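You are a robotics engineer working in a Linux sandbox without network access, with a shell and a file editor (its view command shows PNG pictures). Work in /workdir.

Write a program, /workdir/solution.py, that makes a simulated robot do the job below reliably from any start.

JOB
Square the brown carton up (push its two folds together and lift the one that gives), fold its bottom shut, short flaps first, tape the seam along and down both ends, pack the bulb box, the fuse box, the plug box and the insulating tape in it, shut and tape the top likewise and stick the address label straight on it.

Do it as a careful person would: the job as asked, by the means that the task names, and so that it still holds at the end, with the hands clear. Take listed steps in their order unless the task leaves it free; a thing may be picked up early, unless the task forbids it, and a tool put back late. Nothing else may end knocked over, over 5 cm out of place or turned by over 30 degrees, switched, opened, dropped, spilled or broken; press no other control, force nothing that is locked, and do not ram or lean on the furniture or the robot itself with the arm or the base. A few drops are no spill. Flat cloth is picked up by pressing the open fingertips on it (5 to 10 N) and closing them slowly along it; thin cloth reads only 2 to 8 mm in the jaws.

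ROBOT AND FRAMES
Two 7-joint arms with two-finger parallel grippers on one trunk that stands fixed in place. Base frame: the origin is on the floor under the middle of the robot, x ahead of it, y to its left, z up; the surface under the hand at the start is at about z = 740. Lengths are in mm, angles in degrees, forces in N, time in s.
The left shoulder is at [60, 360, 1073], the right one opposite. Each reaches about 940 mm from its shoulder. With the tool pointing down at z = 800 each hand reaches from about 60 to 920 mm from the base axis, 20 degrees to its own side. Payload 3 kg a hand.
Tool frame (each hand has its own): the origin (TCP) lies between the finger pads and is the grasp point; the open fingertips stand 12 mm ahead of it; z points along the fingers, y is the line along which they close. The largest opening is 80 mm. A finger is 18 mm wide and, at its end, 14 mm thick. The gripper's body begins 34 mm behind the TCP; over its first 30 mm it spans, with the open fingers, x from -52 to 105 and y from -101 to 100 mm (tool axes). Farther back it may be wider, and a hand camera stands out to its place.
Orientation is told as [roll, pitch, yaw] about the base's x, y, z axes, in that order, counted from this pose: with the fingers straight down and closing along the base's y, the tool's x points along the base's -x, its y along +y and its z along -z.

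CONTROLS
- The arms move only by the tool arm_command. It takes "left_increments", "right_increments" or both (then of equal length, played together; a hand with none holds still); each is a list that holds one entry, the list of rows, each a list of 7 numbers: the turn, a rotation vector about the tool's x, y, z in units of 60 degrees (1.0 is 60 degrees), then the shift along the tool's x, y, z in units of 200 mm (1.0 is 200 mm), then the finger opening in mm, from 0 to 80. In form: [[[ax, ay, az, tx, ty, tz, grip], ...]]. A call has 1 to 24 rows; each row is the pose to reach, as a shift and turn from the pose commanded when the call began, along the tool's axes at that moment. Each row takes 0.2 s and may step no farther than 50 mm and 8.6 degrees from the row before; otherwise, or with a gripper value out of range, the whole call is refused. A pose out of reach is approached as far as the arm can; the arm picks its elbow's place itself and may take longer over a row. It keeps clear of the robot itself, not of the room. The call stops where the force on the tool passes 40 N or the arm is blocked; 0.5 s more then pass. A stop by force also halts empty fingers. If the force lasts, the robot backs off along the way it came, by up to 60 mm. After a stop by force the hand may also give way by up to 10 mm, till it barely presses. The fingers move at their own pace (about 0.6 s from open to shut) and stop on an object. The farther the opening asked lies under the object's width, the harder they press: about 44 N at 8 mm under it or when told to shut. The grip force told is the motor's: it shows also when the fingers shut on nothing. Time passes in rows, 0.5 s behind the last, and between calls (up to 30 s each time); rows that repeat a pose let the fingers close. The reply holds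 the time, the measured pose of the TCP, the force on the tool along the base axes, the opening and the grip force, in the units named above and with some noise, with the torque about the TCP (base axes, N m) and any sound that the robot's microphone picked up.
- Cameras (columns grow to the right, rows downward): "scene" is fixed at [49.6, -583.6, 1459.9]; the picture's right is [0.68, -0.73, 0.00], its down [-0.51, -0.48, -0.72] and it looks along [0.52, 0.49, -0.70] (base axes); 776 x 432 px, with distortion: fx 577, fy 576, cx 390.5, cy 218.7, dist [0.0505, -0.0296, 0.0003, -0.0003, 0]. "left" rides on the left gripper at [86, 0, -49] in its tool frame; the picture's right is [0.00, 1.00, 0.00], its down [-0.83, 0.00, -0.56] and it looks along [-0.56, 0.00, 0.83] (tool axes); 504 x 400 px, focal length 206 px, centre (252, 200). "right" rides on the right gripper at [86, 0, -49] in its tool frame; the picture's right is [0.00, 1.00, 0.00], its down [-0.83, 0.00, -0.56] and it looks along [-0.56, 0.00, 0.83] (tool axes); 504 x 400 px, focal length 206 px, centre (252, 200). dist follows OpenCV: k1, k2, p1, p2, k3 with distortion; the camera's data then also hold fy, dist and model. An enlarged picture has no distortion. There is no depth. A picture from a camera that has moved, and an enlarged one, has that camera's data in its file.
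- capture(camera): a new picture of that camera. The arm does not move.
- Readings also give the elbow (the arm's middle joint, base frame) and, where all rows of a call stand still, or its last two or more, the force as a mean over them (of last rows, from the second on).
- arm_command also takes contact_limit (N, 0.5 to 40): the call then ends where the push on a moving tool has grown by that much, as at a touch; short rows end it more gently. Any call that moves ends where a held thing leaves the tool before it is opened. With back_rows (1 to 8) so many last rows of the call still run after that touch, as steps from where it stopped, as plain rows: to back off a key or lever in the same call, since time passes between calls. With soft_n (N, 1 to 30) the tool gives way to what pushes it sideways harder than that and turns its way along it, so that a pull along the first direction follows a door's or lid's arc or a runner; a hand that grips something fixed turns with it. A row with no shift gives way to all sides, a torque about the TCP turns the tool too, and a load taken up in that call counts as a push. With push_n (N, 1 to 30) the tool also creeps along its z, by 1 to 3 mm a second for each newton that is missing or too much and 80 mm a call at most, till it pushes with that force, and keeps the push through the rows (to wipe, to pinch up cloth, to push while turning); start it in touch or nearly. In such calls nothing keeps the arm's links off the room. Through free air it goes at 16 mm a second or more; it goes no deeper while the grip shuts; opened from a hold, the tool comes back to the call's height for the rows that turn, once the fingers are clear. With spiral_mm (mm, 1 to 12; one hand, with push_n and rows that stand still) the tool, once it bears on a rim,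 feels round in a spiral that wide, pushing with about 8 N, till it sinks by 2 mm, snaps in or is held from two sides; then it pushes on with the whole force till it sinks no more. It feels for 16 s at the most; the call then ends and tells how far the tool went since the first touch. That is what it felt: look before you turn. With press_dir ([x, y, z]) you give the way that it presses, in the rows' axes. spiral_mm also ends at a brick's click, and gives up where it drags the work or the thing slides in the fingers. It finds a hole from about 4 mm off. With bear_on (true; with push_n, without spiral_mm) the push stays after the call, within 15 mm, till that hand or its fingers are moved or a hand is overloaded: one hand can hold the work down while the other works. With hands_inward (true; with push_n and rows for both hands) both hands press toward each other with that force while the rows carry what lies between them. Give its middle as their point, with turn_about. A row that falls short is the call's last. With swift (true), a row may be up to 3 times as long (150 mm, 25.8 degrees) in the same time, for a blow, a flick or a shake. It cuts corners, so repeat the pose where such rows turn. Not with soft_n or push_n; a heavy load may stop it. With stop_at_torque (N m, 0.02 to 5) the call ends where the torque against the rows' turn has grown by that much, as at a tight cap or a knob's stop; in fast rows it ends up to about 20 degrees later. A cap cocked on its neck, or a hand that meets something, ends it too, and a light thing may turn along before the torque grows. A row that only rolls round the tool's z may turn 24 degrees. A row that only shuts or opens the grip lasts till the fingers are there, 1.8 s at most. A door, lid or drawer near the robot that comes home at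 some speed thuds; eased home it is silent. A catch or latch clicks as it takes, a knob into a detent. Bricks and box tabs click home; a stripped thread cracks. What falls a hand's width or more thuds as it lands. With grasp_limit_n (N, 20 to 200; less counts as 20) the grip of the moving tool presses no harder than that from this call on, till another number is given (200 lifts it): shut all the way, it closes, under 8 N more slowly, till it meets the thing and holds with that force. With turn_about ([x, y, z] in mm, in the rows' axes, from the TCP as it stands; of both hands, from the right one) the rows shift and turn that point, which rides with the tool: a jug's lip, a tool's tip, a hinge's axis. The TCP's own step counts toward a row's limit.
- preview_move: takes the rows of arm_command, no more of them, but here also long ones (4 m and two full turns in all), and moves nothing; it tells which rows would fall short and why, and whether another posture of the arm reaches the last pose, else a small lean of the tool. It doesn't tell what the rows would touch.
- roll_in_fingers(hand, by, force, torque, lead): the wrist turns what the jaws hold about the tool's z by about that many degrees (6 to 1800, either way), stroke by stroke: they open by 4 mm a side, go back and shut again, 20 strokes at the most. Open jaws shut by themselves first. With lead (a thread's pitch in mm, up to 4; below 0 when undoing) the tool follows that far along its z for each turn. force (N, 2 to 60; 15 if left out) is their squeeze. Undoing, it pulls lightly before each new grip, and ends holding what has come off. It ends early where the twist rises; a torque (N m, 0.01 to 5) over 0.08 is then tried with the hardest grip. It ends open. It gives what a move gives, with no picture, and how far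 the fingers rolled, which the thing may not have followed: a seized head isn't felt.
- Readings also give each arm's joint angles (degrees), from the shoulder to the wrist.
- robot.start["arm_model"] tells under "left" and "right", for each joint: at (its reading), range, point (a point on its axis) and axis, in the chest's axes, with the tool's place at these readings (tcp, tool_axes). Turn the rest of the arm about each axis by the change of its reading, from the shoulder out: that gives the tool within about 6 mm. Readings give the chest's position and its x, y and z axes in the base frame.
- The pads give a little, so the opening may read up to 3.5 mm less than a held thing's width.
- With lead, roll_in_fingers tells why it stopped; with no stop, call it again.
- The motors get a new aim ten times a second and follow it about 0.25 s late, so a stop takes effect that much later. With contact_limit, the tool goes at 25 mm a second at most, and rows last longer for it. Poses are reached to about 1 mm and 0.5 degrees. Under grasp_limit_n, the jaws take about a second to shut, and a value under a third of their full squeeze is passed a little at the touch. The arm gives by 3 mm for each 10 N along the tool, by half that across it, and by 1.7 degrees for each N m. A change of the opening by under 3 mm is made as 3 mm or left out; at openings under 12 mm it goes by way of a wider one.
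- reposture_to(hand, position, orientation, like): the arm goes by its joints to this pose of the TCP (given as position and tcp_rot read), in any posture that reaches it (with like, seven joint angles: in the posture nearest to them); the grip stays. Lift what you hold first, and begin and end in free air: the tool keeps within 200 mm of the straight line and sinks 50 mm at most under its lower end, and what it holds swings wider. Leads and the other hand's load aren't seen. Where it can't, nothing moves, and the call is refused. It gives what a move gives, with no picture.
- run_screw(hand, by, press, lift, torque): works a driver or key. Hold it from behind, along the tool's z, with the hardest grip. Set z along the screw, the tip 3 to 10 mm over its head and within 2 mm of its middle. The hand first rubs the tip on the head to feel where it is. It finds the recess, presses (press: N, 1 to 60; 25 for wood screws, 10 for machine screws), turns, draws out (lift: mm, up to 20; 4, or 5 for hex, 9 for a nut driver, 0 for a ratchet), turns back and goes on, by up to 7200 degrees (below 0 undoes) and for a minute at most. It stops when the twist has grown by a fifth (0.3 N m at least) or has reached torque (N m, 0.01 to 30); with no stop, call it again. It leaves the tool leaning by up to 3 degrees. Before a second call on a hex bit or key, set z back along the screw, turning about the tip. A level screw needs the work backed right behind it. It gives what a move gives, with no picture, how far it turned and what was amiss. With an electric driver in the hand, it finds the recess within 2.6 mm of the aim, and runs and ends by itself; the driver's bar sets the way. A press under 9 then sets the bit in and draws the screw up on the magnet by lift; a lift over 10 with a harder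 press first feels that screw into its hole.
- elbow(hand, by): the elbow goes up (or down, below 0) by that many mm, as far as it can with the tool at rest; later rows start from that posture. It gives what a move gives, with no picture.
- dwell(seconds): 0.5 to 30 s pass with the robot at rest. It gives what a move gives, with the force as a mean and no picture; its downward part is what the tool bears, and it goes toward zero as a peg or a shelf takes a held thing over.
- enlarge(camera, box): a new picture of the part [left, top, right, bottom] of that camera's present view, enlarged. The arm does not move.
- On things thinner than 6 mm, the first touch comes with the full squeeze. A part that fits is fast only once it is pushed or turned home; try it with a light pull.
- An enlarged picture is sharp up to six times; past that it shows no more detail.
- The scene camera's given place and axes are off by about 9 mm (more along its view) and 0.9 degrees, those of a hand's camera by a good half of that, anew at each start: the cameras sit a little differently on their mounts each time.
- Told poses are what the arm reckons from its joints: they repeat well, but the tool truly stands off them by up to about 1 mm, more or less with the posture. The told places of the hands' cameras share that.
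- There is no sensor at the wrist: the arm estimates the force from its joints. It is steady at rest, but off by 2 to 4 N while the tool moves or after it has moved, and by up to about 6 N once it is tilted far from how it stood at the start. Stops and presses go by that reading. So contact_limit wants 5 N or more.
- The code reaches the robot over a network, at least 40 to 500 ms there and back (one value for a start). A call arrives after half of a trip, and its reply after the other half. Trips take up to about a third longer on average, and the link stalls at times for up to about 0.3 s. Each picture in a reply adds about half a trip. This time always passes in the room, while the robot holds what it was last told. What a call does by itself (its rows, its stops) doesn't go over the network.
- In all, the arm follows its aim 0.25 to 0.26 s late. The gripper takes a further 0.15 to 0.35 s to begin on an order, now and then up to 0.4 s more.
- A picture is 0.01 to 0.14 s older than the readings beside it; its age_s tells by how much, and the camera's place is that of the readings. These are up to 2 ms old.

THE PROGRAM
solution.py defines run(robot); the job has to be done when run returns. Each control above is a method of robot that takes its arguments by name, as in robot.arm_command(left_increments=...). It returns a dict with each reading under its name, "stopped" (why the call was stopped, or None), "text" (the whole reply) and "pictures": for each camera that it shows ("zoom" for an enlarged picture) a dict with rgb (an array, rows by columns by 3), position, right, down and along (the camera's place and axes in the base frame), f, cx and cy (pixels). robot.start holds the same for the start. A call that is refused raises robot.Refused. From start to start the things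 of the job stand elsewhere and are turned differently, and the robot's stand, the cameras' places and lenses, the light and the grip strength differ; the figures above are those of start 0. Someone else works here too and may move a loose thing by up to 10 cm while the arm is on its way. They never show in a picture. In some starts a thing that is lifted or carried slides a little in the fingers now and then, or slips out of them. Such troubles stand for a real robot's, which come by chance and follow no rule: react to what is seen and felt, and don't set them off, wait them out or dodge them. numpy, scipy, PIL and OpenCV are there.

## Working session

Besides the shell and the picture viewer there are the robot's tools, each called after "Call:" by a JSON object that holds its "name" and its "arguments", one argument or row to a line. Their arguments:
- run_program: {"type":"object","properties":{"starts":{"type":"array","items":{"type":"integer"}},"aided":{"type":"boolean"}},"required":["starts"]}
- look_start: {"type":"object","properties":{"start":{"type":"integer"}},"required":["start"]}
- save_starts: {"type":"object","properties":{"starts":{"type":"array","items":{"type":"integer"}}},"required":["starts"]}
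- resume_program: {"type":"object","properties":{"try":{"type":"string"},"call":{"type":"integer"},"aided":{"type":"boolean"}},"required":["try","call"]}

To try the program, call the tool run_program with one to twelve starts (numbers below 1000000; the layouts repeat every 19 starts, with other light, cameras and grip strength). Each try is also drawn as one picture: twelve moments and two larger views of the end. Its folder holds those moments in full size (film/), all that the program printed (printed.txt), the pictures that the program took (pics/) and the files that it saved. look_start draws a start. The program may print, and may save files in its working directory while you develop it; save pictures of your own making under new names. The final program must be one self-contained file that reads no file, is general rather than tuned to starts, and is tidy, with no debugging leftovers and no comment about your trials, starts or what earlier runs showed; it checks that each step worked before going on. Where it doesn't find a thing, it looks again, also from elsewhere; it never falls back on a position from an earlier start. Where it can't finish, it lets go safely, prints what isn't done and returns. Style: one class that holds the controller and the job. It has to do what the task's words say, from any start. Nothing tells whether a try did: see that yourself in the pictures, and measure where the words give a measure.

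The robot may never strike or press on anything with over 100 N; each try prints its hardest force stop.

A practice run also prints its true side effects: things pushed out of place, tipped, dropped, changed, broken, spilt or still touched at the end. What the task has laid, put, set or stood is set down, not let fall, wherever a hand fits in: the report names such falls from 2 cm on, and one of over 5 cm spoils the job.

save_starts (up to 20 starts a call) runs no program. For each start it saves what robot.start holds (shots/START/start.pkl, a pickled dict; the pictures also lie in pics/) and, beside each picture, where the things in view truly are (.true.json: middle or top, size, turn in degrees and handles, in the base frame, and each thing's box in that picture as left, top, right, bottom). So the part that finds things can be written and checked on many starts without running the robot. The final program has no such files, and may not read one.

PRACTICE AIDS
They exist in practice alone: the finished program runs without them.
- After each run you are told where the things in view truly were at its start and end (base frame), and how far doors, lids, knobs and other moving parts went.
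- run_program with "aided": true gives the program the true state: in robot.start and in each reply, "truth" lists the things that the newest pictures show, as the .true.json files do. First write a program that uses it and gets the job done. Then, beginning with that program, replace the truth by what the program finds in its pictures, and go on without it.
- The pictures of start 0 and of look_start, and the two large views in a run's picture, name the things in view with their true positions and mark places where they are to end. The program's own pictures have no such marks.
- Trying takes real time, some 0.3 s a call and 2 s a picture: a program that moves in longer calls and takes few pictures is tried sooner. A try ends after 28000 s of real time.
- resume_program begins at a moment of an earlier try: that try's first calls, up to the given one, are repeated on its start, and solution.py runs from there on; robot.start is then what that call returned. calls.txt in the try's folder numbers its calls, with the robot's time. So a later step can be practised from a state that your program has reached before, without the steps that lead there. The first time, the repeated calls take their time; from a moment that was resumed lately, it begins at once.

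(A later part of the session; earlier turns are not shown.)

View /workdir/v/a.png

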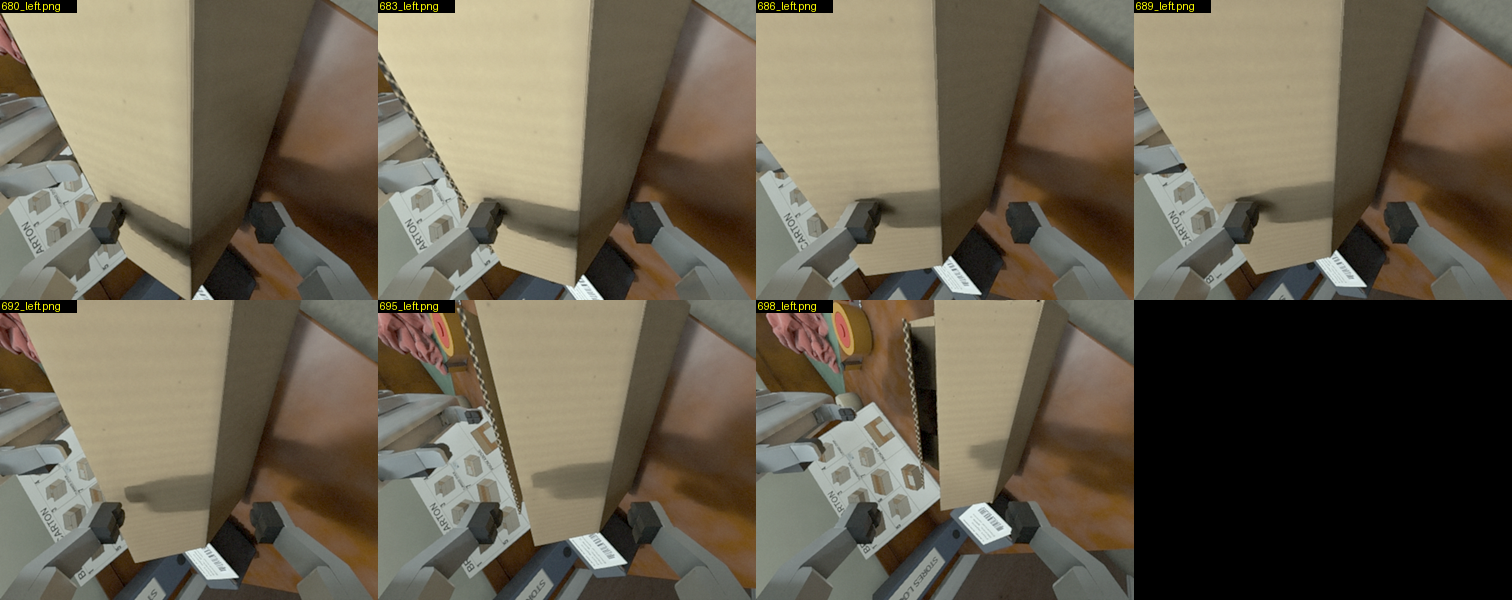

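```bash
cd /workdir && ls && wc -l src/*.py src_124/*.py final_124.py && diff -u src_124/d_job.py src/d_job.py; diff -u src_124/c2_find.py src/c2_find.py; diff -u src_124/b_motion.py src/b_motion.py; diff -u src_124/c_vision.py src/c_vision.py; diff -u src_124/a_head.py src/a_head.py
```

```text
__pycache__
base.py
d0.txt
d1.txt
dbg.py
dr.sh
dry
dry.py
dry2.py
dryall.txt
e1.py
e10.py
e11.py
e119.py
e12.py
e120.py
e121.py
e122.py
e123.py
e124.py
e13.py
e14.py
e15.py
e16.py
e2.py
e3.py
e4.py
e5.py
e6.py
e7.py
e8.py
e9.py
ed.py
extra.json
final_107.py
final_111.py
final_116.py
final_124.py
gapat.py
gun.py
jm.py
k1.py
k2.py
k3.py
k4.py
k5.py
kin.py
last.sh
lastlog.py
lay.py
lb.py
lg.py
mem.sh
mk.py
mk.sh
mkworld.py
montage.py
mounts19.pkl
ortho.py
pics
pk.py
plan.py
pr.py
runs
shots
show.py
sm.py
smoke.py
solution.py
solution_dev_124.py
sq.py
src
src_072
src_074
src_076
src_077
src_088
src_090
src_094
src_096
src_102
src_104
src_106
src_111
src_114
src_116
src_118
src_124
src_t70
start0
sv.py
t1.py
t10.py
t11.py
t12.py
t13.py
t14.py
t15.py
t16.py
t17.py
t18.py
t19.py
t2.py
t20.py
t21.py
t22.py
t23.py
t24.py
t25.py
t26.py
t27.py
t28.py
t29.py
t3.py
t30.py
t31.py
t32.py
t33.py
t34.py
t35.py
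t36.py
t37.py
t38.py
t39.py
t4.py
t40.py
t41.py
t42.py
t43.py
t44.py
t45.py
t46.py
t47.py
t48.py
t49.py
t5.py
t50.py
t51.py
t52.py
t53.py
t54.py
t6.py
t7.py
t70.py
t70_0.txt
t70_1.txt
t71.py
t8.py
t9.py
top.py
tp.py
truth19.json
v
vt.py
world.py
x1.py
x10.py
x11.py
x12.py
x13.py
x14.py
x15.py
x16.py
x17.py
x2.py
x3.py
x4.py
x5.py
x6.py
x7.py
x8.py
x80.py
x81.py
x82.py
x83.py
x84.py
x9.py
   341 src/a_head.py
   364 src/b_motion.py
   268 src/c2_find.py
   224 src/c_vision.py
  1228 src/d_job.py
   156 src/dev.py
   341 src_124/a_head.py
   364 src_124/b_motion.py
   268 src_124/c2_find.py
   224 src_124/c_vision.py
  1217 src_124/d_job.py
   156 src_124/dev.py
  2414 final_124.py
  7565 total
--- src_124/d_job.py	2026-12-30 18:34:59.659928272 +0000
+++ src/d_job.py	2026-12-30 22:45:49.721572718 +0000
@@ -48,18 +48,19 @@
         now, least = (self.room_on_way(outline, start, goal, name=name) for goal in (start, end))
         return penalty(least, 20, min(5, now - 3))
 
-    def work(self, legs, **outcome):
-        """Runs legs on the carton and measures what came of it.  If they are cut short, the hands go back."""
+    def work(self, legs, *halfway, **outcome):
+        """Runs legs on the carton and measures what came of it: the outcome, nothing, or something halfway.
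+        If they are cut short, the hands go back."""
         self.stage(legs)
         try:
             self.play(legs)
         except RuntimeError as trouble:
             print(f'Backing off: {trouble}')
             self.retrace()
-            self.see_carton({}, outcome)
+            self.see_carton({}, outcome, *halfway)
             self.see_goods(in_doubt=True)
         else:
-            self.see_carton(outcome, {})
+            self.see_carton(outcome, {}, *halfway)
             self.see_goods(in_doubt=False)
 
     def cost_of(self, legs, but=('carton',)):
@@ -89,27 +90,31 @@
         spot = vec(-8.7 - 3.3 * min(1, 1.3 * sin(min(opened, 90))), 0, 9.5 if hand == 'left' else 5)
         return touching(folds[hand] + squeeze, axes, spot, 40)
 
-    def squaring(self):
-        """Push the two folds together and lift the one that gives, past square, for the card springs back."""
-        def over(hand, height):
-            return shifted(self.fold_pose(hand, 2, 0, (0, 0), -14, 0), height * UP)
+    def squaring(self, opened=2):
+        """Push the two folds together and lift the one that gives, past square, for the card springs back.  A flat
+        carton is raised a little before it is pushed hard, so that its lower corner is free to sag."""
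+        def on_folds(hand, force, height=0):
+            lean = max(0, opened - 44)
+            pose = self.fold_pose(hand, opened + lean / 10, lean / 10, (lean, 0), force, HALF_WIDTH * (1 - cos(opened)))
+            return shifted(pose, height * UP)
 
         def away(hand, aside, height):
             return shifted(self.fold_pose(hand, 90, 11, (38, 0), -4, 145), vec(0, SIDE[hand] * aside, height))
 
         def arc(rows, step, wait=0):
-            return both(self.fold_pose, rows, step=step, turn=4, wait=wait)
+            rows = [row for row in rows if row[0] > opened + 4]
+            return [both(self.fold_pose, rows, step=step, turn=4, wait=wait)] if rows else []
 
-        return [both(over, [(140,), (60,)], step=25), both(over, [(16,)], step=5, options={'contact_limit': 15}),
-                both(over, [(0,)], step=4, hold=1),
-                both(self.fold_pose, [(2, 0, (0, 0), 31, 0)], step=3),
-                arc([(4, 0, (0, 0), 31, 0), (7, 0, (0, 0), 28, 0), (10, 0, (0, 0), 22, 0), (15, 1, (0, 0), 14, 0),
-                     (20, 2, (0, 0), 8, 0)], 4),
-                arc([(30, 5, (3, 0), 5, 10), (50, 12, (10, 0), 2, 40), (70, 22, (18, 0), 2, 70),
-                     (90, 32, (26, 0), 1, 100), (110, 38, (35, 0), 1, 120), (120, 40, (40, 0), 1, 130),
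-                     (133, 47, (47, 7), 1, 130)], 8, 20),
-                arc([(120, 40, (40, 0), 1, 130), (100, 28, (40, 0), 0, 140), (90, 20, (38, 0), 0, 145)], 8),
-                arc([(90, 11, (38, 0), 0, 145)], 5),
+        return [both(on_folds, [(-14, 140), (-14, 60)], step=25),
+                both(on_folds, [(-14, 16)], step=5, options={'contact_limit': 15}),
+                both(on_folds, [(-14, 0)], step=4, hold=1), both(on_folds, [(16 if opened < 10 else 6, 0)], step=3),
+                *arc([(7, 2.8, (0, 0), 16, 0), (7, 2.8, (4, 0), 31, 0), (10, 4, (4, 0), 28, 0), (15, 6, (3, 0), 17, 0),
+                      (20, 7, (3, 0), 9, 0)], 2),
+                *arc([(30, 8, (3, 0), 5, 10), (50, 13, (10, 0), 2, 40), (70, 22, (18, 0), 2, 70),
+                      (90, 32, (26, 0), 1, 100), (110, 38, (35, 0), 1, 120), (120, 40, (40, 0), 1, 130),
+                      (133, 47, (47, 7), 1, 130)], 8, 20),
+                *arc([(120, 40, (40, 0), 1, 130), (100, 28, (40, 0), 0, 140), (90, 20, (38, 0), 0, 145)], 8),
+                *arc([(90, 11, (38, 0), 0, 145)], 5),
                 both(away, [(0, 0), (16, 3)], step=4), both(away, [(30, 60), (45, 170)], step=20)]
 
     def dragging(self, start, end):
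@@ -149,7 +154,8 @@
             goal = vias[(np.minimum(rooms, 20) - 0.02 * np.abs(vias - goal).sum(1) - NO_GO * (rooms < needed)).argmax()]
         return here + (goal - here) / np.ceil(abs(goal[2] - here[2]) / 50 + 1e-6)
 
-    def square_up(self):
+    def slide_to_square(self):
+        """Slides the flat carton to where there is room to square it and to stand it up."""
         works = [self.squaring(), at_place(self.standing_up(ORIGIN, ORIGIN)[:2], (0, -70, 0))]
         for _ in range(8):
             here = vec(*self.places['carton'][:2], wrap(self.places['carton'][2] + 90))
@@ -162,15 +168,20 @@
 
             goal = self.station(self.rectangle(126, 187), 85, works, sliding, (8, -8))
             if np.abs(goal - here).max() < 1:
-                break
+                return
             end = self.next_slide(here, goal)
             self.work(self.dragging(here, end), place=end - (0, 0, 90))
-        else:
-            raise RuntimeError('the flat carton does not slide')
-        self.work(at_place(self.squaring(), here), place=here - 70 * heading(here[2] + 90) - (0, 0, 90), skew=0)
-        if 12 < abs(self.skew) < 80:
-            raise RuntimeError('the carton did not stay square')
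-        return abs(self.skew) < 12
+        raise RuntimeError('the flat carton does not slide')
+
+    def square_up(self):
+        if self.skew > 80:
+            self.slide_to_square()
+        if self.skew > 12:
+            here = vec(*self.places['carton'][:2], wrap(self.places['carton'][2] + 90))
+            end = here - 70 * heading(here[2] + 90) - (0, 0, 90)
+            self.work(at_place(self.squaring(90 - self.skew), here),
+                      *[{'place': end, 'skew': skew} for skew in (25, 45, 65)], place=end, skew=0)
+        return abs(self.skew) <= 12
 
     # ------------------------------------------------------------------ turning the carton
 
--- src_124/c2_find.py	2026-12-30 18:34:59.659890932 +0000
+++ src/c2_find.py	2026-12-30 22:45:33.857090494 +0000
@@ -97,7 +97,7 @@
         steep = [view for view in wide if view['axes'][2, 2] < -0.95]
         known = []
         for name, area in areas.items():
-            shown = wide if name in ('leaflet', 'tape gun') else steep
+            shown = wide if name in ('leaflet', 'tape gun', 'label') else steep
             found = self.search(shown, self.shape_of(name), *area, known, 8)
             self.note(name, max(found, key=lambda hit: hit[0])[1])
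             known += placed(self.shape_of(name), self.places[name]) * (name != 'carton')
@@ -107,9 +107,9 @@
             others = [part for other in areas if other != name
                       for part in placed(self.shape_of(other), self.places[other])]
             reach = {'leaflet': (50, 200), 'tape gun': 200}.get(name, 2 * step)
-            _, place = self.locate(views, self.shape_of(name), self.places[name], reach,
-                                   15 if name in ('leaflet', 'carton', 'label') else turn, step, others)
-            if place is None:
+            quality, place = self.locate(views, self.shape_of(name), self.places[name], reach,
+                                         15 if name in ('leaflet', 'carton', 'label') else turn, step, others)
+            if quality < (0.3 if name == 'label' else 0.1):
                 missing.append(name)
             else:
                 self.note(name, place)
```

```bash
cd /workdir && cat mk.py && sed -n 1,200p src/d_job.py
```

```text
"""mk.py [final] [last=N] [n=PHASES] [from=RUNDIR:PHASE,...] [exp=file]"""
import sys,json,pickle,base64,glob
A=dict(a.split('=') if '=' in a else (a,1) for a in sys.argv[1:])
src=''.join(open('src/'+f+'.py').read() for f in('a_head','b_motion','c_vision','c2_find','d_job'))
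if 'final' not in A:
    C={}
    if 'last' in A: C['last']=int(A['last'])
    if 'from' in A:
        C['many']=[]
        for x in A['from'].split(','):
            r,p=x.split(':'); d=sorted(glob.glob(f'runs/{r}*'),key=len)[0]; n,st=pickle.load(open(f'{d}/state{p}.pkl','rb'))
            p=int(p)+(int(p)>5 and r<'078'); st['lies']['tape gun']={1:0,-1:180}.get(st['lies']['tape gun'],st['lies']['tape gun'])
            c=dict(first=int(p),call=n,state=base64.b64encode(pickle.dumps(st)).decode(),key=[float(v) for h in('left','right') for v in st['aim'][h][0]])
            if 'n' in A: c['last']=int(p)+int(A['n'])-1
            C['many'].append(c); print(d.split('/')[1],'call',n)
    X=json.load(open('truth19.json'))
    src+=f"\nCFG={C!r}\nGUNS={ {int(k):v['red tape gun']['centre'][:2] for k,v in X.items()}!r}\n"+open('src/dev.py').read()
    if 'exp' in A: src+=open(A['exp']).read()
compile(src,'solution.py','exec'); open('solution.py','w').write(src)
    # ------------------------------------------------------------------ where to work

    def frame_of(self, across):
        """The carton's place, with the yaw of the way ahead: along its length, or across it."""
        x, y, yaw = self.places['carton']
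        return vec(x, y, wrap(yaw + 90 * across, 180))

    def station(self, outline, depth, works, arriving, gap=(25, 4), turns=(-10, 0, 10, 20, 30)):
        """The best place for the carton.  There its outline is clear of other things, it has so much depth of
        desk on the robot's side, and the arms can do the works, even if it comes to stand a little off.  Works are
        legs laid out round the origin, or functions that rate places.  Arriving rates the way to one place."""
        def rated(work, places, tries):
            return work(places) if callable(work) else self.rate(work, places, tries)[0]

        here = self.places['carton']
        xs = np.arange(self.desk + depth - 10, self.places['leaflet'][0] - 80, 15)
        ys = self.places['leaflet'][1] + np.arange(-240, 241, 24)
        places = np.array([*itertools.product(xs, ys, turns), self.frame_of(True), self.frame_of(False)])
        costs = (penalty(self.room_on_way(outline, places, places, 1), *gap)
                 + penalty(places[:, 0] - self.desk - depth, 15, -15) + NO_GO * (np.abs(places[:, 2]) > 55)
                 + 0.01 * np.linalg.norm(places[:, :2] - here[:2], axis=1) + 0.02 * np.abs(places[:, 2]))
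        for work in works:
            fit = costs < min(NO_GO, costs.min() + 40)
            costs[~fit] += NO_GO
            if fit.any():
                costs[fit] += rated(work, places[fit], 20)
        least, best = 2 * NO_GO, None
        for index in costs.argsort()[:80]:
            if costs[index] > min(least - 4, NO_GO):
                break
            way = arriving(places[index])
            if way < NO_GO and costs[index] + way < least:
                around = places[index] + np.array([(4, 4, 3), (4, -4, -3), (-4, 4, -3), (-4, -4, 3)])
                risk = np.mean(sum(rated(work, around, 40) for work in works) >= NO_GO)
                if costs[index] + way + 40 * risk < least:
                    least, best = costs[index] + way + 40 * risk, places[index]
        if best is None:
            raise RuntimeError('no room on the desk')
        return best

    def room_on_way(self, outline, starts, ends, count=10, name='carton'):
        """The least gap between an outline of a thing and the others, on straight ways."""
        places = np.linspace(*np.broadcast_arrays(starts, ends), count)
        return gaps(laid_out(outline + 10 * UP, places), self.obstacles(name)).min((0, -1))

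    def way_cost(self, outline, start, end, name='carton'):
        """How near a thing comes to the others on its way."""
        now, least = (self.room_on_way(outline, start, goal, name=name) for goal in (start, end))
        return penalty(least, 20, min(5, now - 3))

    def work(self, legs, *halfway, **outcome):
        """Runs legs on the carton and measures what came of it: the outcome, nothing, or something halfway.
        If they are cut short, the hands go back."""
        self.stage(legs)
        try:
            self.play(legs)
        except RuntimeError as trouble:
            print(f'Backing off: {trouble}')
            self.retrace()
            self.see_carton({}, outcome, *halfway)
            self.see_goods(in_doubt=True)
        else:
            self.see_carton(outcome, {}, *halfway)
            self.see_goods(in_doubt=False)

    def cost_of(self, legs, but=('carton',)):
        return self.rate(legs, [ORIGIN], 40, but=but)[0][0]

    @staticmethod
    def circle(radius):
        return np.array([radius * ring / 4 * heading(turn)
                         for ring in (1, 2, 3, 4) for turn in range(0, 360, 60 // ring)])

    @staticmethod
    def rectangle(ahead, aside):
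        shares = np.linspace(-1, 1, 11)
        return np.array([(ahead * a, aside * b, 0) for a in shares for b in shares])

    # ------------------------------------------------------------------ squaring

    @staticmethod
    def fold_pose(hand, opened, lift, lean, force, slide):
        """The fingers' sides on one fold of the lying carton.  Its walls are opened by an angle, its long
        lower wall is lifted by another, and the corner that it stands on has slid so far to the right."""
        corner = vec(0, -35 - slide, TABLE + 3.2)
        folds = {'left': corner + 2 * HALF_LENGTH * vec(0, cos(lift), sin(lift)),
                 'right': corner + 2 * HALF_WIDTH * vec(0, -cos(opened - lift), sin(opened - lift))}
        axes = leaning(hand, lean[hand == 'right']) @ yawed(90 * SIDE[hand])
        squeeze = SIDE[hand] * unit(folds['right'] - folds['left']) * force / 2.75
        spot = vec(-8.7 - 3.3 * min(1, 1.3 * sin(min(opened, 90))), 0, 9.5 if hand == 'left' else 5)
        return touching(folds[hand] + squeeze, axes, spot, 40)

    def squaring(self, opened=2):
        """Push the two folds together and lift the one that gives, past square, for the card springs back.  A flat
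        carton is raised a little before it is pushed hard, so that its lower corner is free to sag."""
        def on_folds(hand, force, height=0):
            lean = max(0, opened - 44)
            pose = self.fold_pose(hand, opened + lean / 10, lean / 10, (lean, 0), force, HALF_WIDTH * (1 - cos(opened)))
            return shifted(pose, height * UP)

        def away(hand, aside, height):
            return shifted(self.fold_pose(hand, 90, 11, (38, 0), -4, 145), vec(0, SIDE[hand] * aside, height))

        def arc(rows, step, wait=0):
            rows = [row for row in rows if row[0] > opened + 4]
            return [both(self.fold_pose, rows, step=step, turn=4, wait=wait)] if rows else []

        return [both(on_folds, [(-14, 140), (-14, 60)], step=25),
                both(on_folds, [(-14, 16)], step=5, options={'contact_limit': 15}),
                both(on_folds, [(-14, 0)], step=4, hold=1), both(on_folds, [(16 if opened < 10 else 6, 0)], step=3),
                *arc([(7, 2.8, (0, 0), 16, 0), (7, 2.8, (4, 0), 31, 0), (10, 4, (4, 0), 28, 0), (15, 6, (3, 0), 17, 0),
                      (20, 7, (3, 0), 9, 0)], 2),
                *arc([(30, 8, (3, 0), 5, 10), (50, 13, (10, 0), 2, 40), (70, 22, (18, 0), 2, 70),
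                      (90, 32, (26, 0), 1, 100), (110, 38, (35, 0), 1, 120), (120, 40, (40, 0), 1, 130),
                      (133, 47, (47, 7), 1, 130)], 8, 20),
                *arc([(120, 40, (40, 0), 1, 130), (100, 28, (40, 0), 0, 140), (90, 20, (38, 0), 0, 145)], 8),
                *arc([(90, 11, (38, 0), 0, 145)], 5),
                both(away, [(0, 0), (16, 3)], step=4), both(away, [(30, 60), (45, 170)], step=20)]

    def dragging(self, start, end):
        """Slide the flat carton under the fingertips of both hands."""
        across = heading(90 - (start[2] + end[2]) / 2)
        flat = placed(self.shape_of('carton'), (0, 0, -90))

        def press(hand, place, height, apart, nearer):
            spot = np.clip(SIDE[hand] * apart * across + nearer * np.cross(UP, across), (-100, -160, 0), (100, 160, 0))
            spot += TABLE * UP
            top = 50 - 50 * ray_depths(spot + 50 * UP, spot + vec(20, 0, 0) * [[-1], [0], [1]], flat).min()
            return touching(place * (1, 1, 0) + yawed(place[2]) @ spot + (top + height) * UP,
                            yawed(-90 * SIDE[hand]) @ FINGERS_DOWN @ about(LEFT, 4), vec(0, 0, 12.5), 12)

        def legs(*spread):
            return [both(press, [(start, 130, *spread), (start, 15, *spread)]),
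                    both(press, [(start, -3.5, *spread)], step=4, hold=1),
                    both(press, [(place, -3.5, *spread) for place in np.linspace(start, end, 7)], step=5),
                    both(press, [(end, 15, *spread)], step=6), both(press, [(end, 130, *spread)])]

        return min((legs(apart, nearer) for apart in (140, 115) for nearer in (0, 55)), key=self.cost_of)

    def room_to_slide(self, starts, ends):
        """The flat carton's least gap from other things and from the desk's edge, on straight ways."""
        return np.minimum(self.room_on_way(self.rectangle(126, 187), starts, ends),
                          np.minimum(starts, ends)[..., 0] - self.desk - 50)

    def next_slide(self, here, goal):
        """Where to slide the flat carton first on a free way to the goal; None if there is no such way."""
        needed = min(self.room_to_slide(here, here) - 2, 6)
        if self.room_to_slide(here, goal) < needed:
            vias = (here + goal) / 2 + np.random.default_rng(3).normal(size=(400, 3)) * (45, 60, 25)
            vias = vias[self.room_to_slide(here, vias) > needed]
            rooms = self.room_to_slide(vias, goal)
            if not (rooms > needed).any():
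                return None
            goal = vias[(np.minimum(rooms, 20) - 0.02 * np.abs(vias - goal).sum(1) - NO_GO * (rooms < needed)).argmax()]
        return here + (goal - here) / np.ceil(abs(goal[2] - here[2]) / 50 + 1e-6)

    def slide_to_square(self):
        """Slides the flat carton to where there is room to square it and to stand it up."""
        works = [self.squaring(), at_place(self.standing_up(ORIGIN, ORIGIN)[:2], (0, -70, 0))]
        for _ in range(8):
            here = vec(*self.places['carton'][:2], wrap(self.places['carton'][2] + 90))

            def sliding(place):
                if np.abs(place - here).max() < 1:
                    return 0
                end = self.next_slide(here, place)
                return NO_GO if end is None else 8 + 5 * (np.abs(end - place).max() > 1)

            goal = self.station(self.rectangle(126, 187), 85, works, sliding, (8, -8))
            if np.abs(goal - here).max() < 1:
                return
            end = self.next_slide(here, goal)
            self.work(self.dragging(here, end), place=end - (0, 0, 90))
        raise RuntimeError('the flat carton does not slide')

    def square_up(self):
        if self.skew > 80:
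            self.slide_to_square()
        if self.skew > 12:
            here = vec(*self.places['carton'][:2], wrap(self.places['carton'][2] + 90))
            end = here - 70 * heading(here[2] + 90) - (0, 0, 90)
            self.work(at_place(self.squaring(90 - self.skew), here),
                      *[{'place': end, 'skew': skew} for skew in (25, 45, 65)], place=end, skew=0)
        return abs(self.skew) <= 12

    # ------------------------------------------------------------------ turning the carton

    @staticmethod
    def pad_pose(hand, place, level, half, lean, tilt, offset):
        """The edge of the outer finger's pad on a side wall; the offset from the middle tilts with the hand."""
        turn = yawed(place[2]) @ about(LEFT, tilt)
        point = vec(place[0], place[1], level) + turn @ (offset + SIDE[hand] * half * LEFT)
        return touching(point, turn @ leaning(hand, lean), vec(0, SIDE[hand] * 40, 12), 80)

    def standing_up(self, start, end):
        """Take the lying carton by its end walls and stand it on its far flaps."""
        low, high = MIDDLE_LEVEL['lying'], MIDDLE_LEVEL['inverted']
        grip = HALF_LENGTH - 0.5

        def pads(hand, place, level, half, tilt):
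```

```bash
cd /workdir && cat src/dev.py && python3 mk.py last=2 && tail -5 solution.py
```

```text
# ======================= development only =======================
import os, pickle, base64, time, traceback, re
np.set_printoptions(linewidth=250, suppress=True, precision=1)
class Logged:
    def __init__(s, robot):
        s._r = robot; s.start = robot.start; s.Refused = robot.Refused; s.f = open('log.txt', 'w'); s.n = CFG.get('call', 0); s.truth = {}
        s._t(robot.start)
    def _t(s, r):
        t = r.get('truth')
        if t:
            for x in (t['things'] if isinstance(t, dict) else t): s.truth[x['name'].replace('brown carton ', '')] = dict(x, n=s.n)
    def note(s, *a): print('#', re.sub(r' +', ' ', ' '.join(map(str, a))).replace('[ ', '[').replace('. ', ' ').replace('.]', ']'), file=s.f, flush=True)
    def __getattr__(s, name):
        fn = getattr(s._r, name)
        def call(**kw):
            s.n += 1
            try: r = fn(**kw)
            except Exception as e:
                print(s.n, name, 'EXC', e, file=s.f, flush=True); raise
            s._t(r)
            hs = [h for h in HANDS if h + '_increments' in kw or kw.get('hand') == h] or (HANDS if name == 'dwell' else [])
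            o = {k: v for k, v in kw.items() if 'incr' not in k and k not in ('position', 'orientation', 'like', 'hand', 'box')}
            line = f"{s.n} {name[:7]} t{r.get('time') or 0:.0f} {o or ''} {'STOP ' + r['stopped'] if r.get('stopped') else ''}"
            I = lambda v: [int(round(x)) for x in v]
            for h in hs: line += f" |{h[0]} {I(r[h+'_position'])} {I(r[h+'_tcp_rot'])} F{I(r[h+'_force'])} T{r[h+'_torque']} w{r[h+'_gripper_width']} g{r[h+'_grip_force']:.0f} q{I(r[h+'_joint angles'])}".replace(', ', ' ')
            extra = [l for l in r['text'].split('\n') if l and not l.startswith(('time', 'left_', 'right_', 'chest', 'left joints', 'right joints', 'truth', 'stops so far'))]
            if extra and name not in ('capture', 'enlarge'): line += ' >>' + ' / '.join(extra)[:300]
            print(line, file=s.f, flush=True)
            return r
        return call
STATE = ('aim', 'loads', 'mounts', 'things', 'places', 'desk', 'stance', 'skew', 'flaps', 'lens', 'chains', 'layout', 'lies', 'packed')
class Dev(Packer):
    def __init__(s, robot):
        s.L = Logged(robot); s.log = s.L.note; s.saved = []
        if 'state' in CFG:
            st = pickle.loads(base64.b64decode(CFG['state'])); s.chain_of = lambda start, h: st['chains'][h]
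            s.L.start = dict(CFG['start'], pictures=st['lens'])
            Packer.__init__(s, s.L); s.__dict__.update(st); s.packed = set(s.packed)
            if 'label' in s.things: s.note('label', s.places['label'])
        else:
            Packer.__init__(s, s.L); s.layout = None
    def true_place(s, name):
        t = s.L.truth.get({'tape gun': 'red tape gun', 'label': 'address label', 'leaflet': 'carton leaflet', 'carton': 'brown carton'}.get(name, name))
        if not t: return None
        c, yaw = vec(*t['centre']), t['yaw']
        if name == 'tape gun': c = c - 55 * heading(yaw) - 18 * cos(t.get('tilt', 0)) * heading(yaw + 90)
        if name == 'label': yaw += 90
        if name == 'leaflet': yaw += 90; c = c - 96 * heading(yaw)
        if name == 'carton':
            b = s.L.truth.get('back wall')
            if not b or b['n'] != t['n']: return None
            c = (c + b['centre']) / 2
        return vec(c[0], c[1], yaw)
    def error(s, name):
        t = s.true_place(name)
        if t is None: return vec(0, 0, 0)
        e = s.places[name] - t; e[2] = wrap(e[2], 180) * (name != 'insulating tape'); return e
    def angles_now(s):
        T = {k: v for k, v in s.L.truth.items() if v['n'] >= s.L.n - 1 and 'now' in v}
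        side = 'bottom' if s.stance == 'inverted' else 'top'
        g = lambda k: '%.0f' % T[k]['now'] if k in T else '-'
        c = s.L.truth.get('brown carton', {})
        return 'W' + '/'.join(g(k + ' wall') for k in ('left', 'back', 'right')) + ' F' + '/'.join(g(f'{k} {side} flap') for k in ('front', 'right', 'back', 'left')) + f" z{c.get('centre', [0] * 3)[2]} tilt{c.get('tilt')}"
    def peek(s, tag='', camera='right'):
        s.L.capture(camera=camera); s.log('peek', tag, s.angles_now())
    def look(s, hand, *a, **k):
        v = Packer.look(s, hand, *a, **k); v['n'] = s.L.n; return v
    def keep(s, tag, views, **extra):
        pickle.dump(dict(extra, views=[{k: (x.astype(np.uint8) if k == 'rgb' else x) for k, x in v.items() if k not in ('chroma', 'likeness')} for v in views],
                         state={k: getattr(s, k) for k in STATE}, truth=s.L.truth), open(f'v{s.L.n:03d}_{tag}.pkl', 'wb'))
    def survey(s):
        Packer.survey(s)
        t = s.L.truth.get('red tape gun')
        if t: s.layout = min(GUNS, key=lambda k: np.abs(vec(*GUNS[k]) - t['centre'][:2]).sum())
        s.log('survey layout', s.layout, 'desk', s.desk, *[f'{n}{s.error(n)}' for n in s.places if np.abs(s.error(n)).max() > 2.5])
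        return True
    def measure_carton(s, views, *a, **g):
        s.keep('carton', views, args=a, guess=g); r = Packer.measure_carton(s, views, *a, **g); s.q.append('%s%.2f' % (g['stance'][:2], r[0])); return r
    def see_carton(s, *o):
        s.q = []; before = (o[0] if o else {}).get('place', s.places['carton'])
        try: Packer.see_carton(s, *o)
        finally: s.log('carton', s.stance, s.places['carton'], 'moved', s.places['carton'] - before, 'err', s.error('carton'), 'skew %.1f' % s.skew, s.flaps.round(), *s.q, s.angles_now())
    def locate(s, views, *a, **k):
        r = Packer.locate(s, views, *a, **k); s.quality = r[0]; s.best_q = max(r[0], getattr(s, 'best_q', 0) * (views is getattr(s, 'last_views', None))); s.last_views = views; return r
    def find_near(s, hand, name, *a, **k):
        b = s.places[name]; r = Packer.find_near(s, hand, name, *a, **k); s.log('near', name, r, s.places[name] - b, s.places[name], 'err', s.error(name), 'q%.2f' % s.quality)
        s.keep('near', s.last_views, name=name)
        return r
    def find_again(s, name):
        s.log('again', name)
        try: Packer.find_again(s, name)
        finally: s.keep('again', getattr(s, 'last_views', []), name=name); s.log('again', name, s.places[name], s.lies.get(name), 'tilt', s.L.truth.get('red tape gun' if name == 'tape gun' else name, {}).get('tilt'), 'q%.2f' % getattr(s, 'best_q', 0), 'err', s.error(name), 'packed' * (name in s.packed))
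    def see_goods(s, in_doubt):
        Packer.see_goods(s, in_doubt)
        bad = [f'ERR {n} {s.error(n)}' for n in GOODS if n in s.things and np.abs(s.error(n)[:2]).max() > 8]
        if bad: s.log('goods', *bad)
    def find_inside(s, views, name):
        s.keep('inside', views, name=name); r = Packer.find_inside(s, views, name); t = s.L.truth.get(name)
        s.log('inside', name, r, (vec(*t['centre']) - s.places['carton'] * (1, 1, 0)) @ yawed(s.places['carton'][2]) if t else '', t and t['n'] == s.L.n); return r
    def slide_in_jaws(s, name, hand, place, height):
        r = s.keeping('held', Packer.slide_in_jaws, name, hand, place, height, name=name, place=place, height=height, pose=s.pose(hand)); t = s.L.truth.get(name)
        pass
        s.log('slide', name, r[:2], 'true', (vec(*t['centre']) - place * (1, 1, 0))[:2] if t and t['n'] == s.L.n else None); return r
    def keeping(s, tag, fn, *a, **extra):
        look = s.look
        def keep(*b):
            v = look(*b); s.keep(tag, [v], **extra); return v
        s.look = keep
        try: return fn(s, *a)
        finally: del s.look
    def see_gun(s):
        r = s.keeping('gun', Packer.see_gun, pose=s.pose('right'), seat=s.seat)
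        t = s.L.truth.get('red tape gun'); p, a = s.pose('right'); tr = None
        if t and t['n'] == s.L.n:
            c, h = (vec(*t['centre']) - p) @ a, (vec(*t['handles'][0]) - p) @ a
            piv = np.degrees(np.arctan2(c[2] - h[2], h[0] - c[0])); o = c - about(LEFT, piv) @ vec(-55, 18, 0); tr = vec(o[0], o[2], piv)
        s.log('gun', r, s.seat, 'true', tr, 'g%.0f' % s.now['right_grip_force']); return r
    def tape_seen(s, end):
        r = s.keeping('tape', Packer.tape_seen, end, end=end); s.log('tape', end, r[0], r[1]); return r
    def label_seen(s):
        r = s.keeping('label', Packer.label_seen); t = s.true_place('label'); f = s.frame_of(False)
        s.log('label', r, 'true', None if t is None else (t - f) @ yawed(f[2]), s.L.truth.get('address label', {}).get('centre')); return r
    def press_tail(s, *a):
        n = s.rips; r = Packer.press_tail(s, *a); s.log('tail pry', r, 'rips', s.rips - n, 'w', s.opening('right')); return r
    def feel(s, hand, *a):
        r = Packer.feel(s, hand, *a); s.log('felt', r, 'w', s.opening(hand)); return r
    def station(s, *a, **k):
        p = Packer.station(s, *a, **k); s.log('station', p); return p
    def right_gun(s): s.log('RIGHT', s.lies['tape gun']); Packer.right_gun(s)
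    def retrace(s): s.log('RETRACE'); Packer.retrace(s)
    def let_go(s):
        s.log('LETGO', s.held and s.held[:2])
        try: Packer.let_go(s)
        except Exception as e: s.log('FAIL', repr(e)[:150], '/'.join(f'{f.name}:{f.lineno}' for f in traceback.extract_tb(e.__traceback__)[1:])); raise
    def steps(s):
        def wrapped(i, name, step):
            def go():
                if not os.path.exists(f'state{i}.pkl'):
                    pickle.dump((s.L.n, {k: v for k, v in s.__dict__.items() if k not in ('robot', 'L', 'log', 'now', 'saved', 'chain_of', 'last_views', 'trail') and not callable(v)}), open(f'state{i}.pkl', 'wb'))
                s.log('PHASE', i, name)
                try: r = step()
                except Exception as e:
                    s.log('FAIL', repr(e)[:150], '/'.join(f'{f.name}:{f.lineno}' for f in traceback.extract_tb(e.__traceback__)[1:])); raise
                if not r: s.log('NOT OK')
                return r
            return name, go
        a, b = CFG.get('first', 0), CFG.get('last', 99)
        return [wrapped(i, *x) if i <= b else wrapped(i, x[0], lambda: True) for i, x in enumerate(Packer.steps(s)) if a <= i <= b + 1]
def run(robot):
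    if 'many' in CFG:
        r = CFG['start'] = dict(robot.start, **robot.dwell(seconds=0.5))
        CFG.update(min(CFG['many'], key=lambda c: np.abs(np.r_[r['left_position'], r['right_position']] - c['key']).sum())); CFG['call'] += 1
    try: globals().get('Exp', Dev)(robot).run()
    except Exception as e: print('CRASH', repr(e)[:200], '/'.join(f'{f.name}:{f.lineno}' for f in traceback.extract_tb(e.__traceback__)[-3:]))
    if 'many' in CFG:
        r = CFG['start'] = dict(robot.start, **robot.dwell(seconds=0.5))
        CFG.update(min(CFG['many'], key=lambda c: np.abs(np.r_[r['left_position'], r['right_position']] - c['key']).sum())); CFG['call'] += 1
    try: globals().get('Exp', Dev)(robot).run()
    except Exception as e: print('CRASH', repr(e)[:200], '/'.join(f'{f.name}:{f.lineno}' for f in traceback.extract_tb(e.__traceback__)[-3:]))
```

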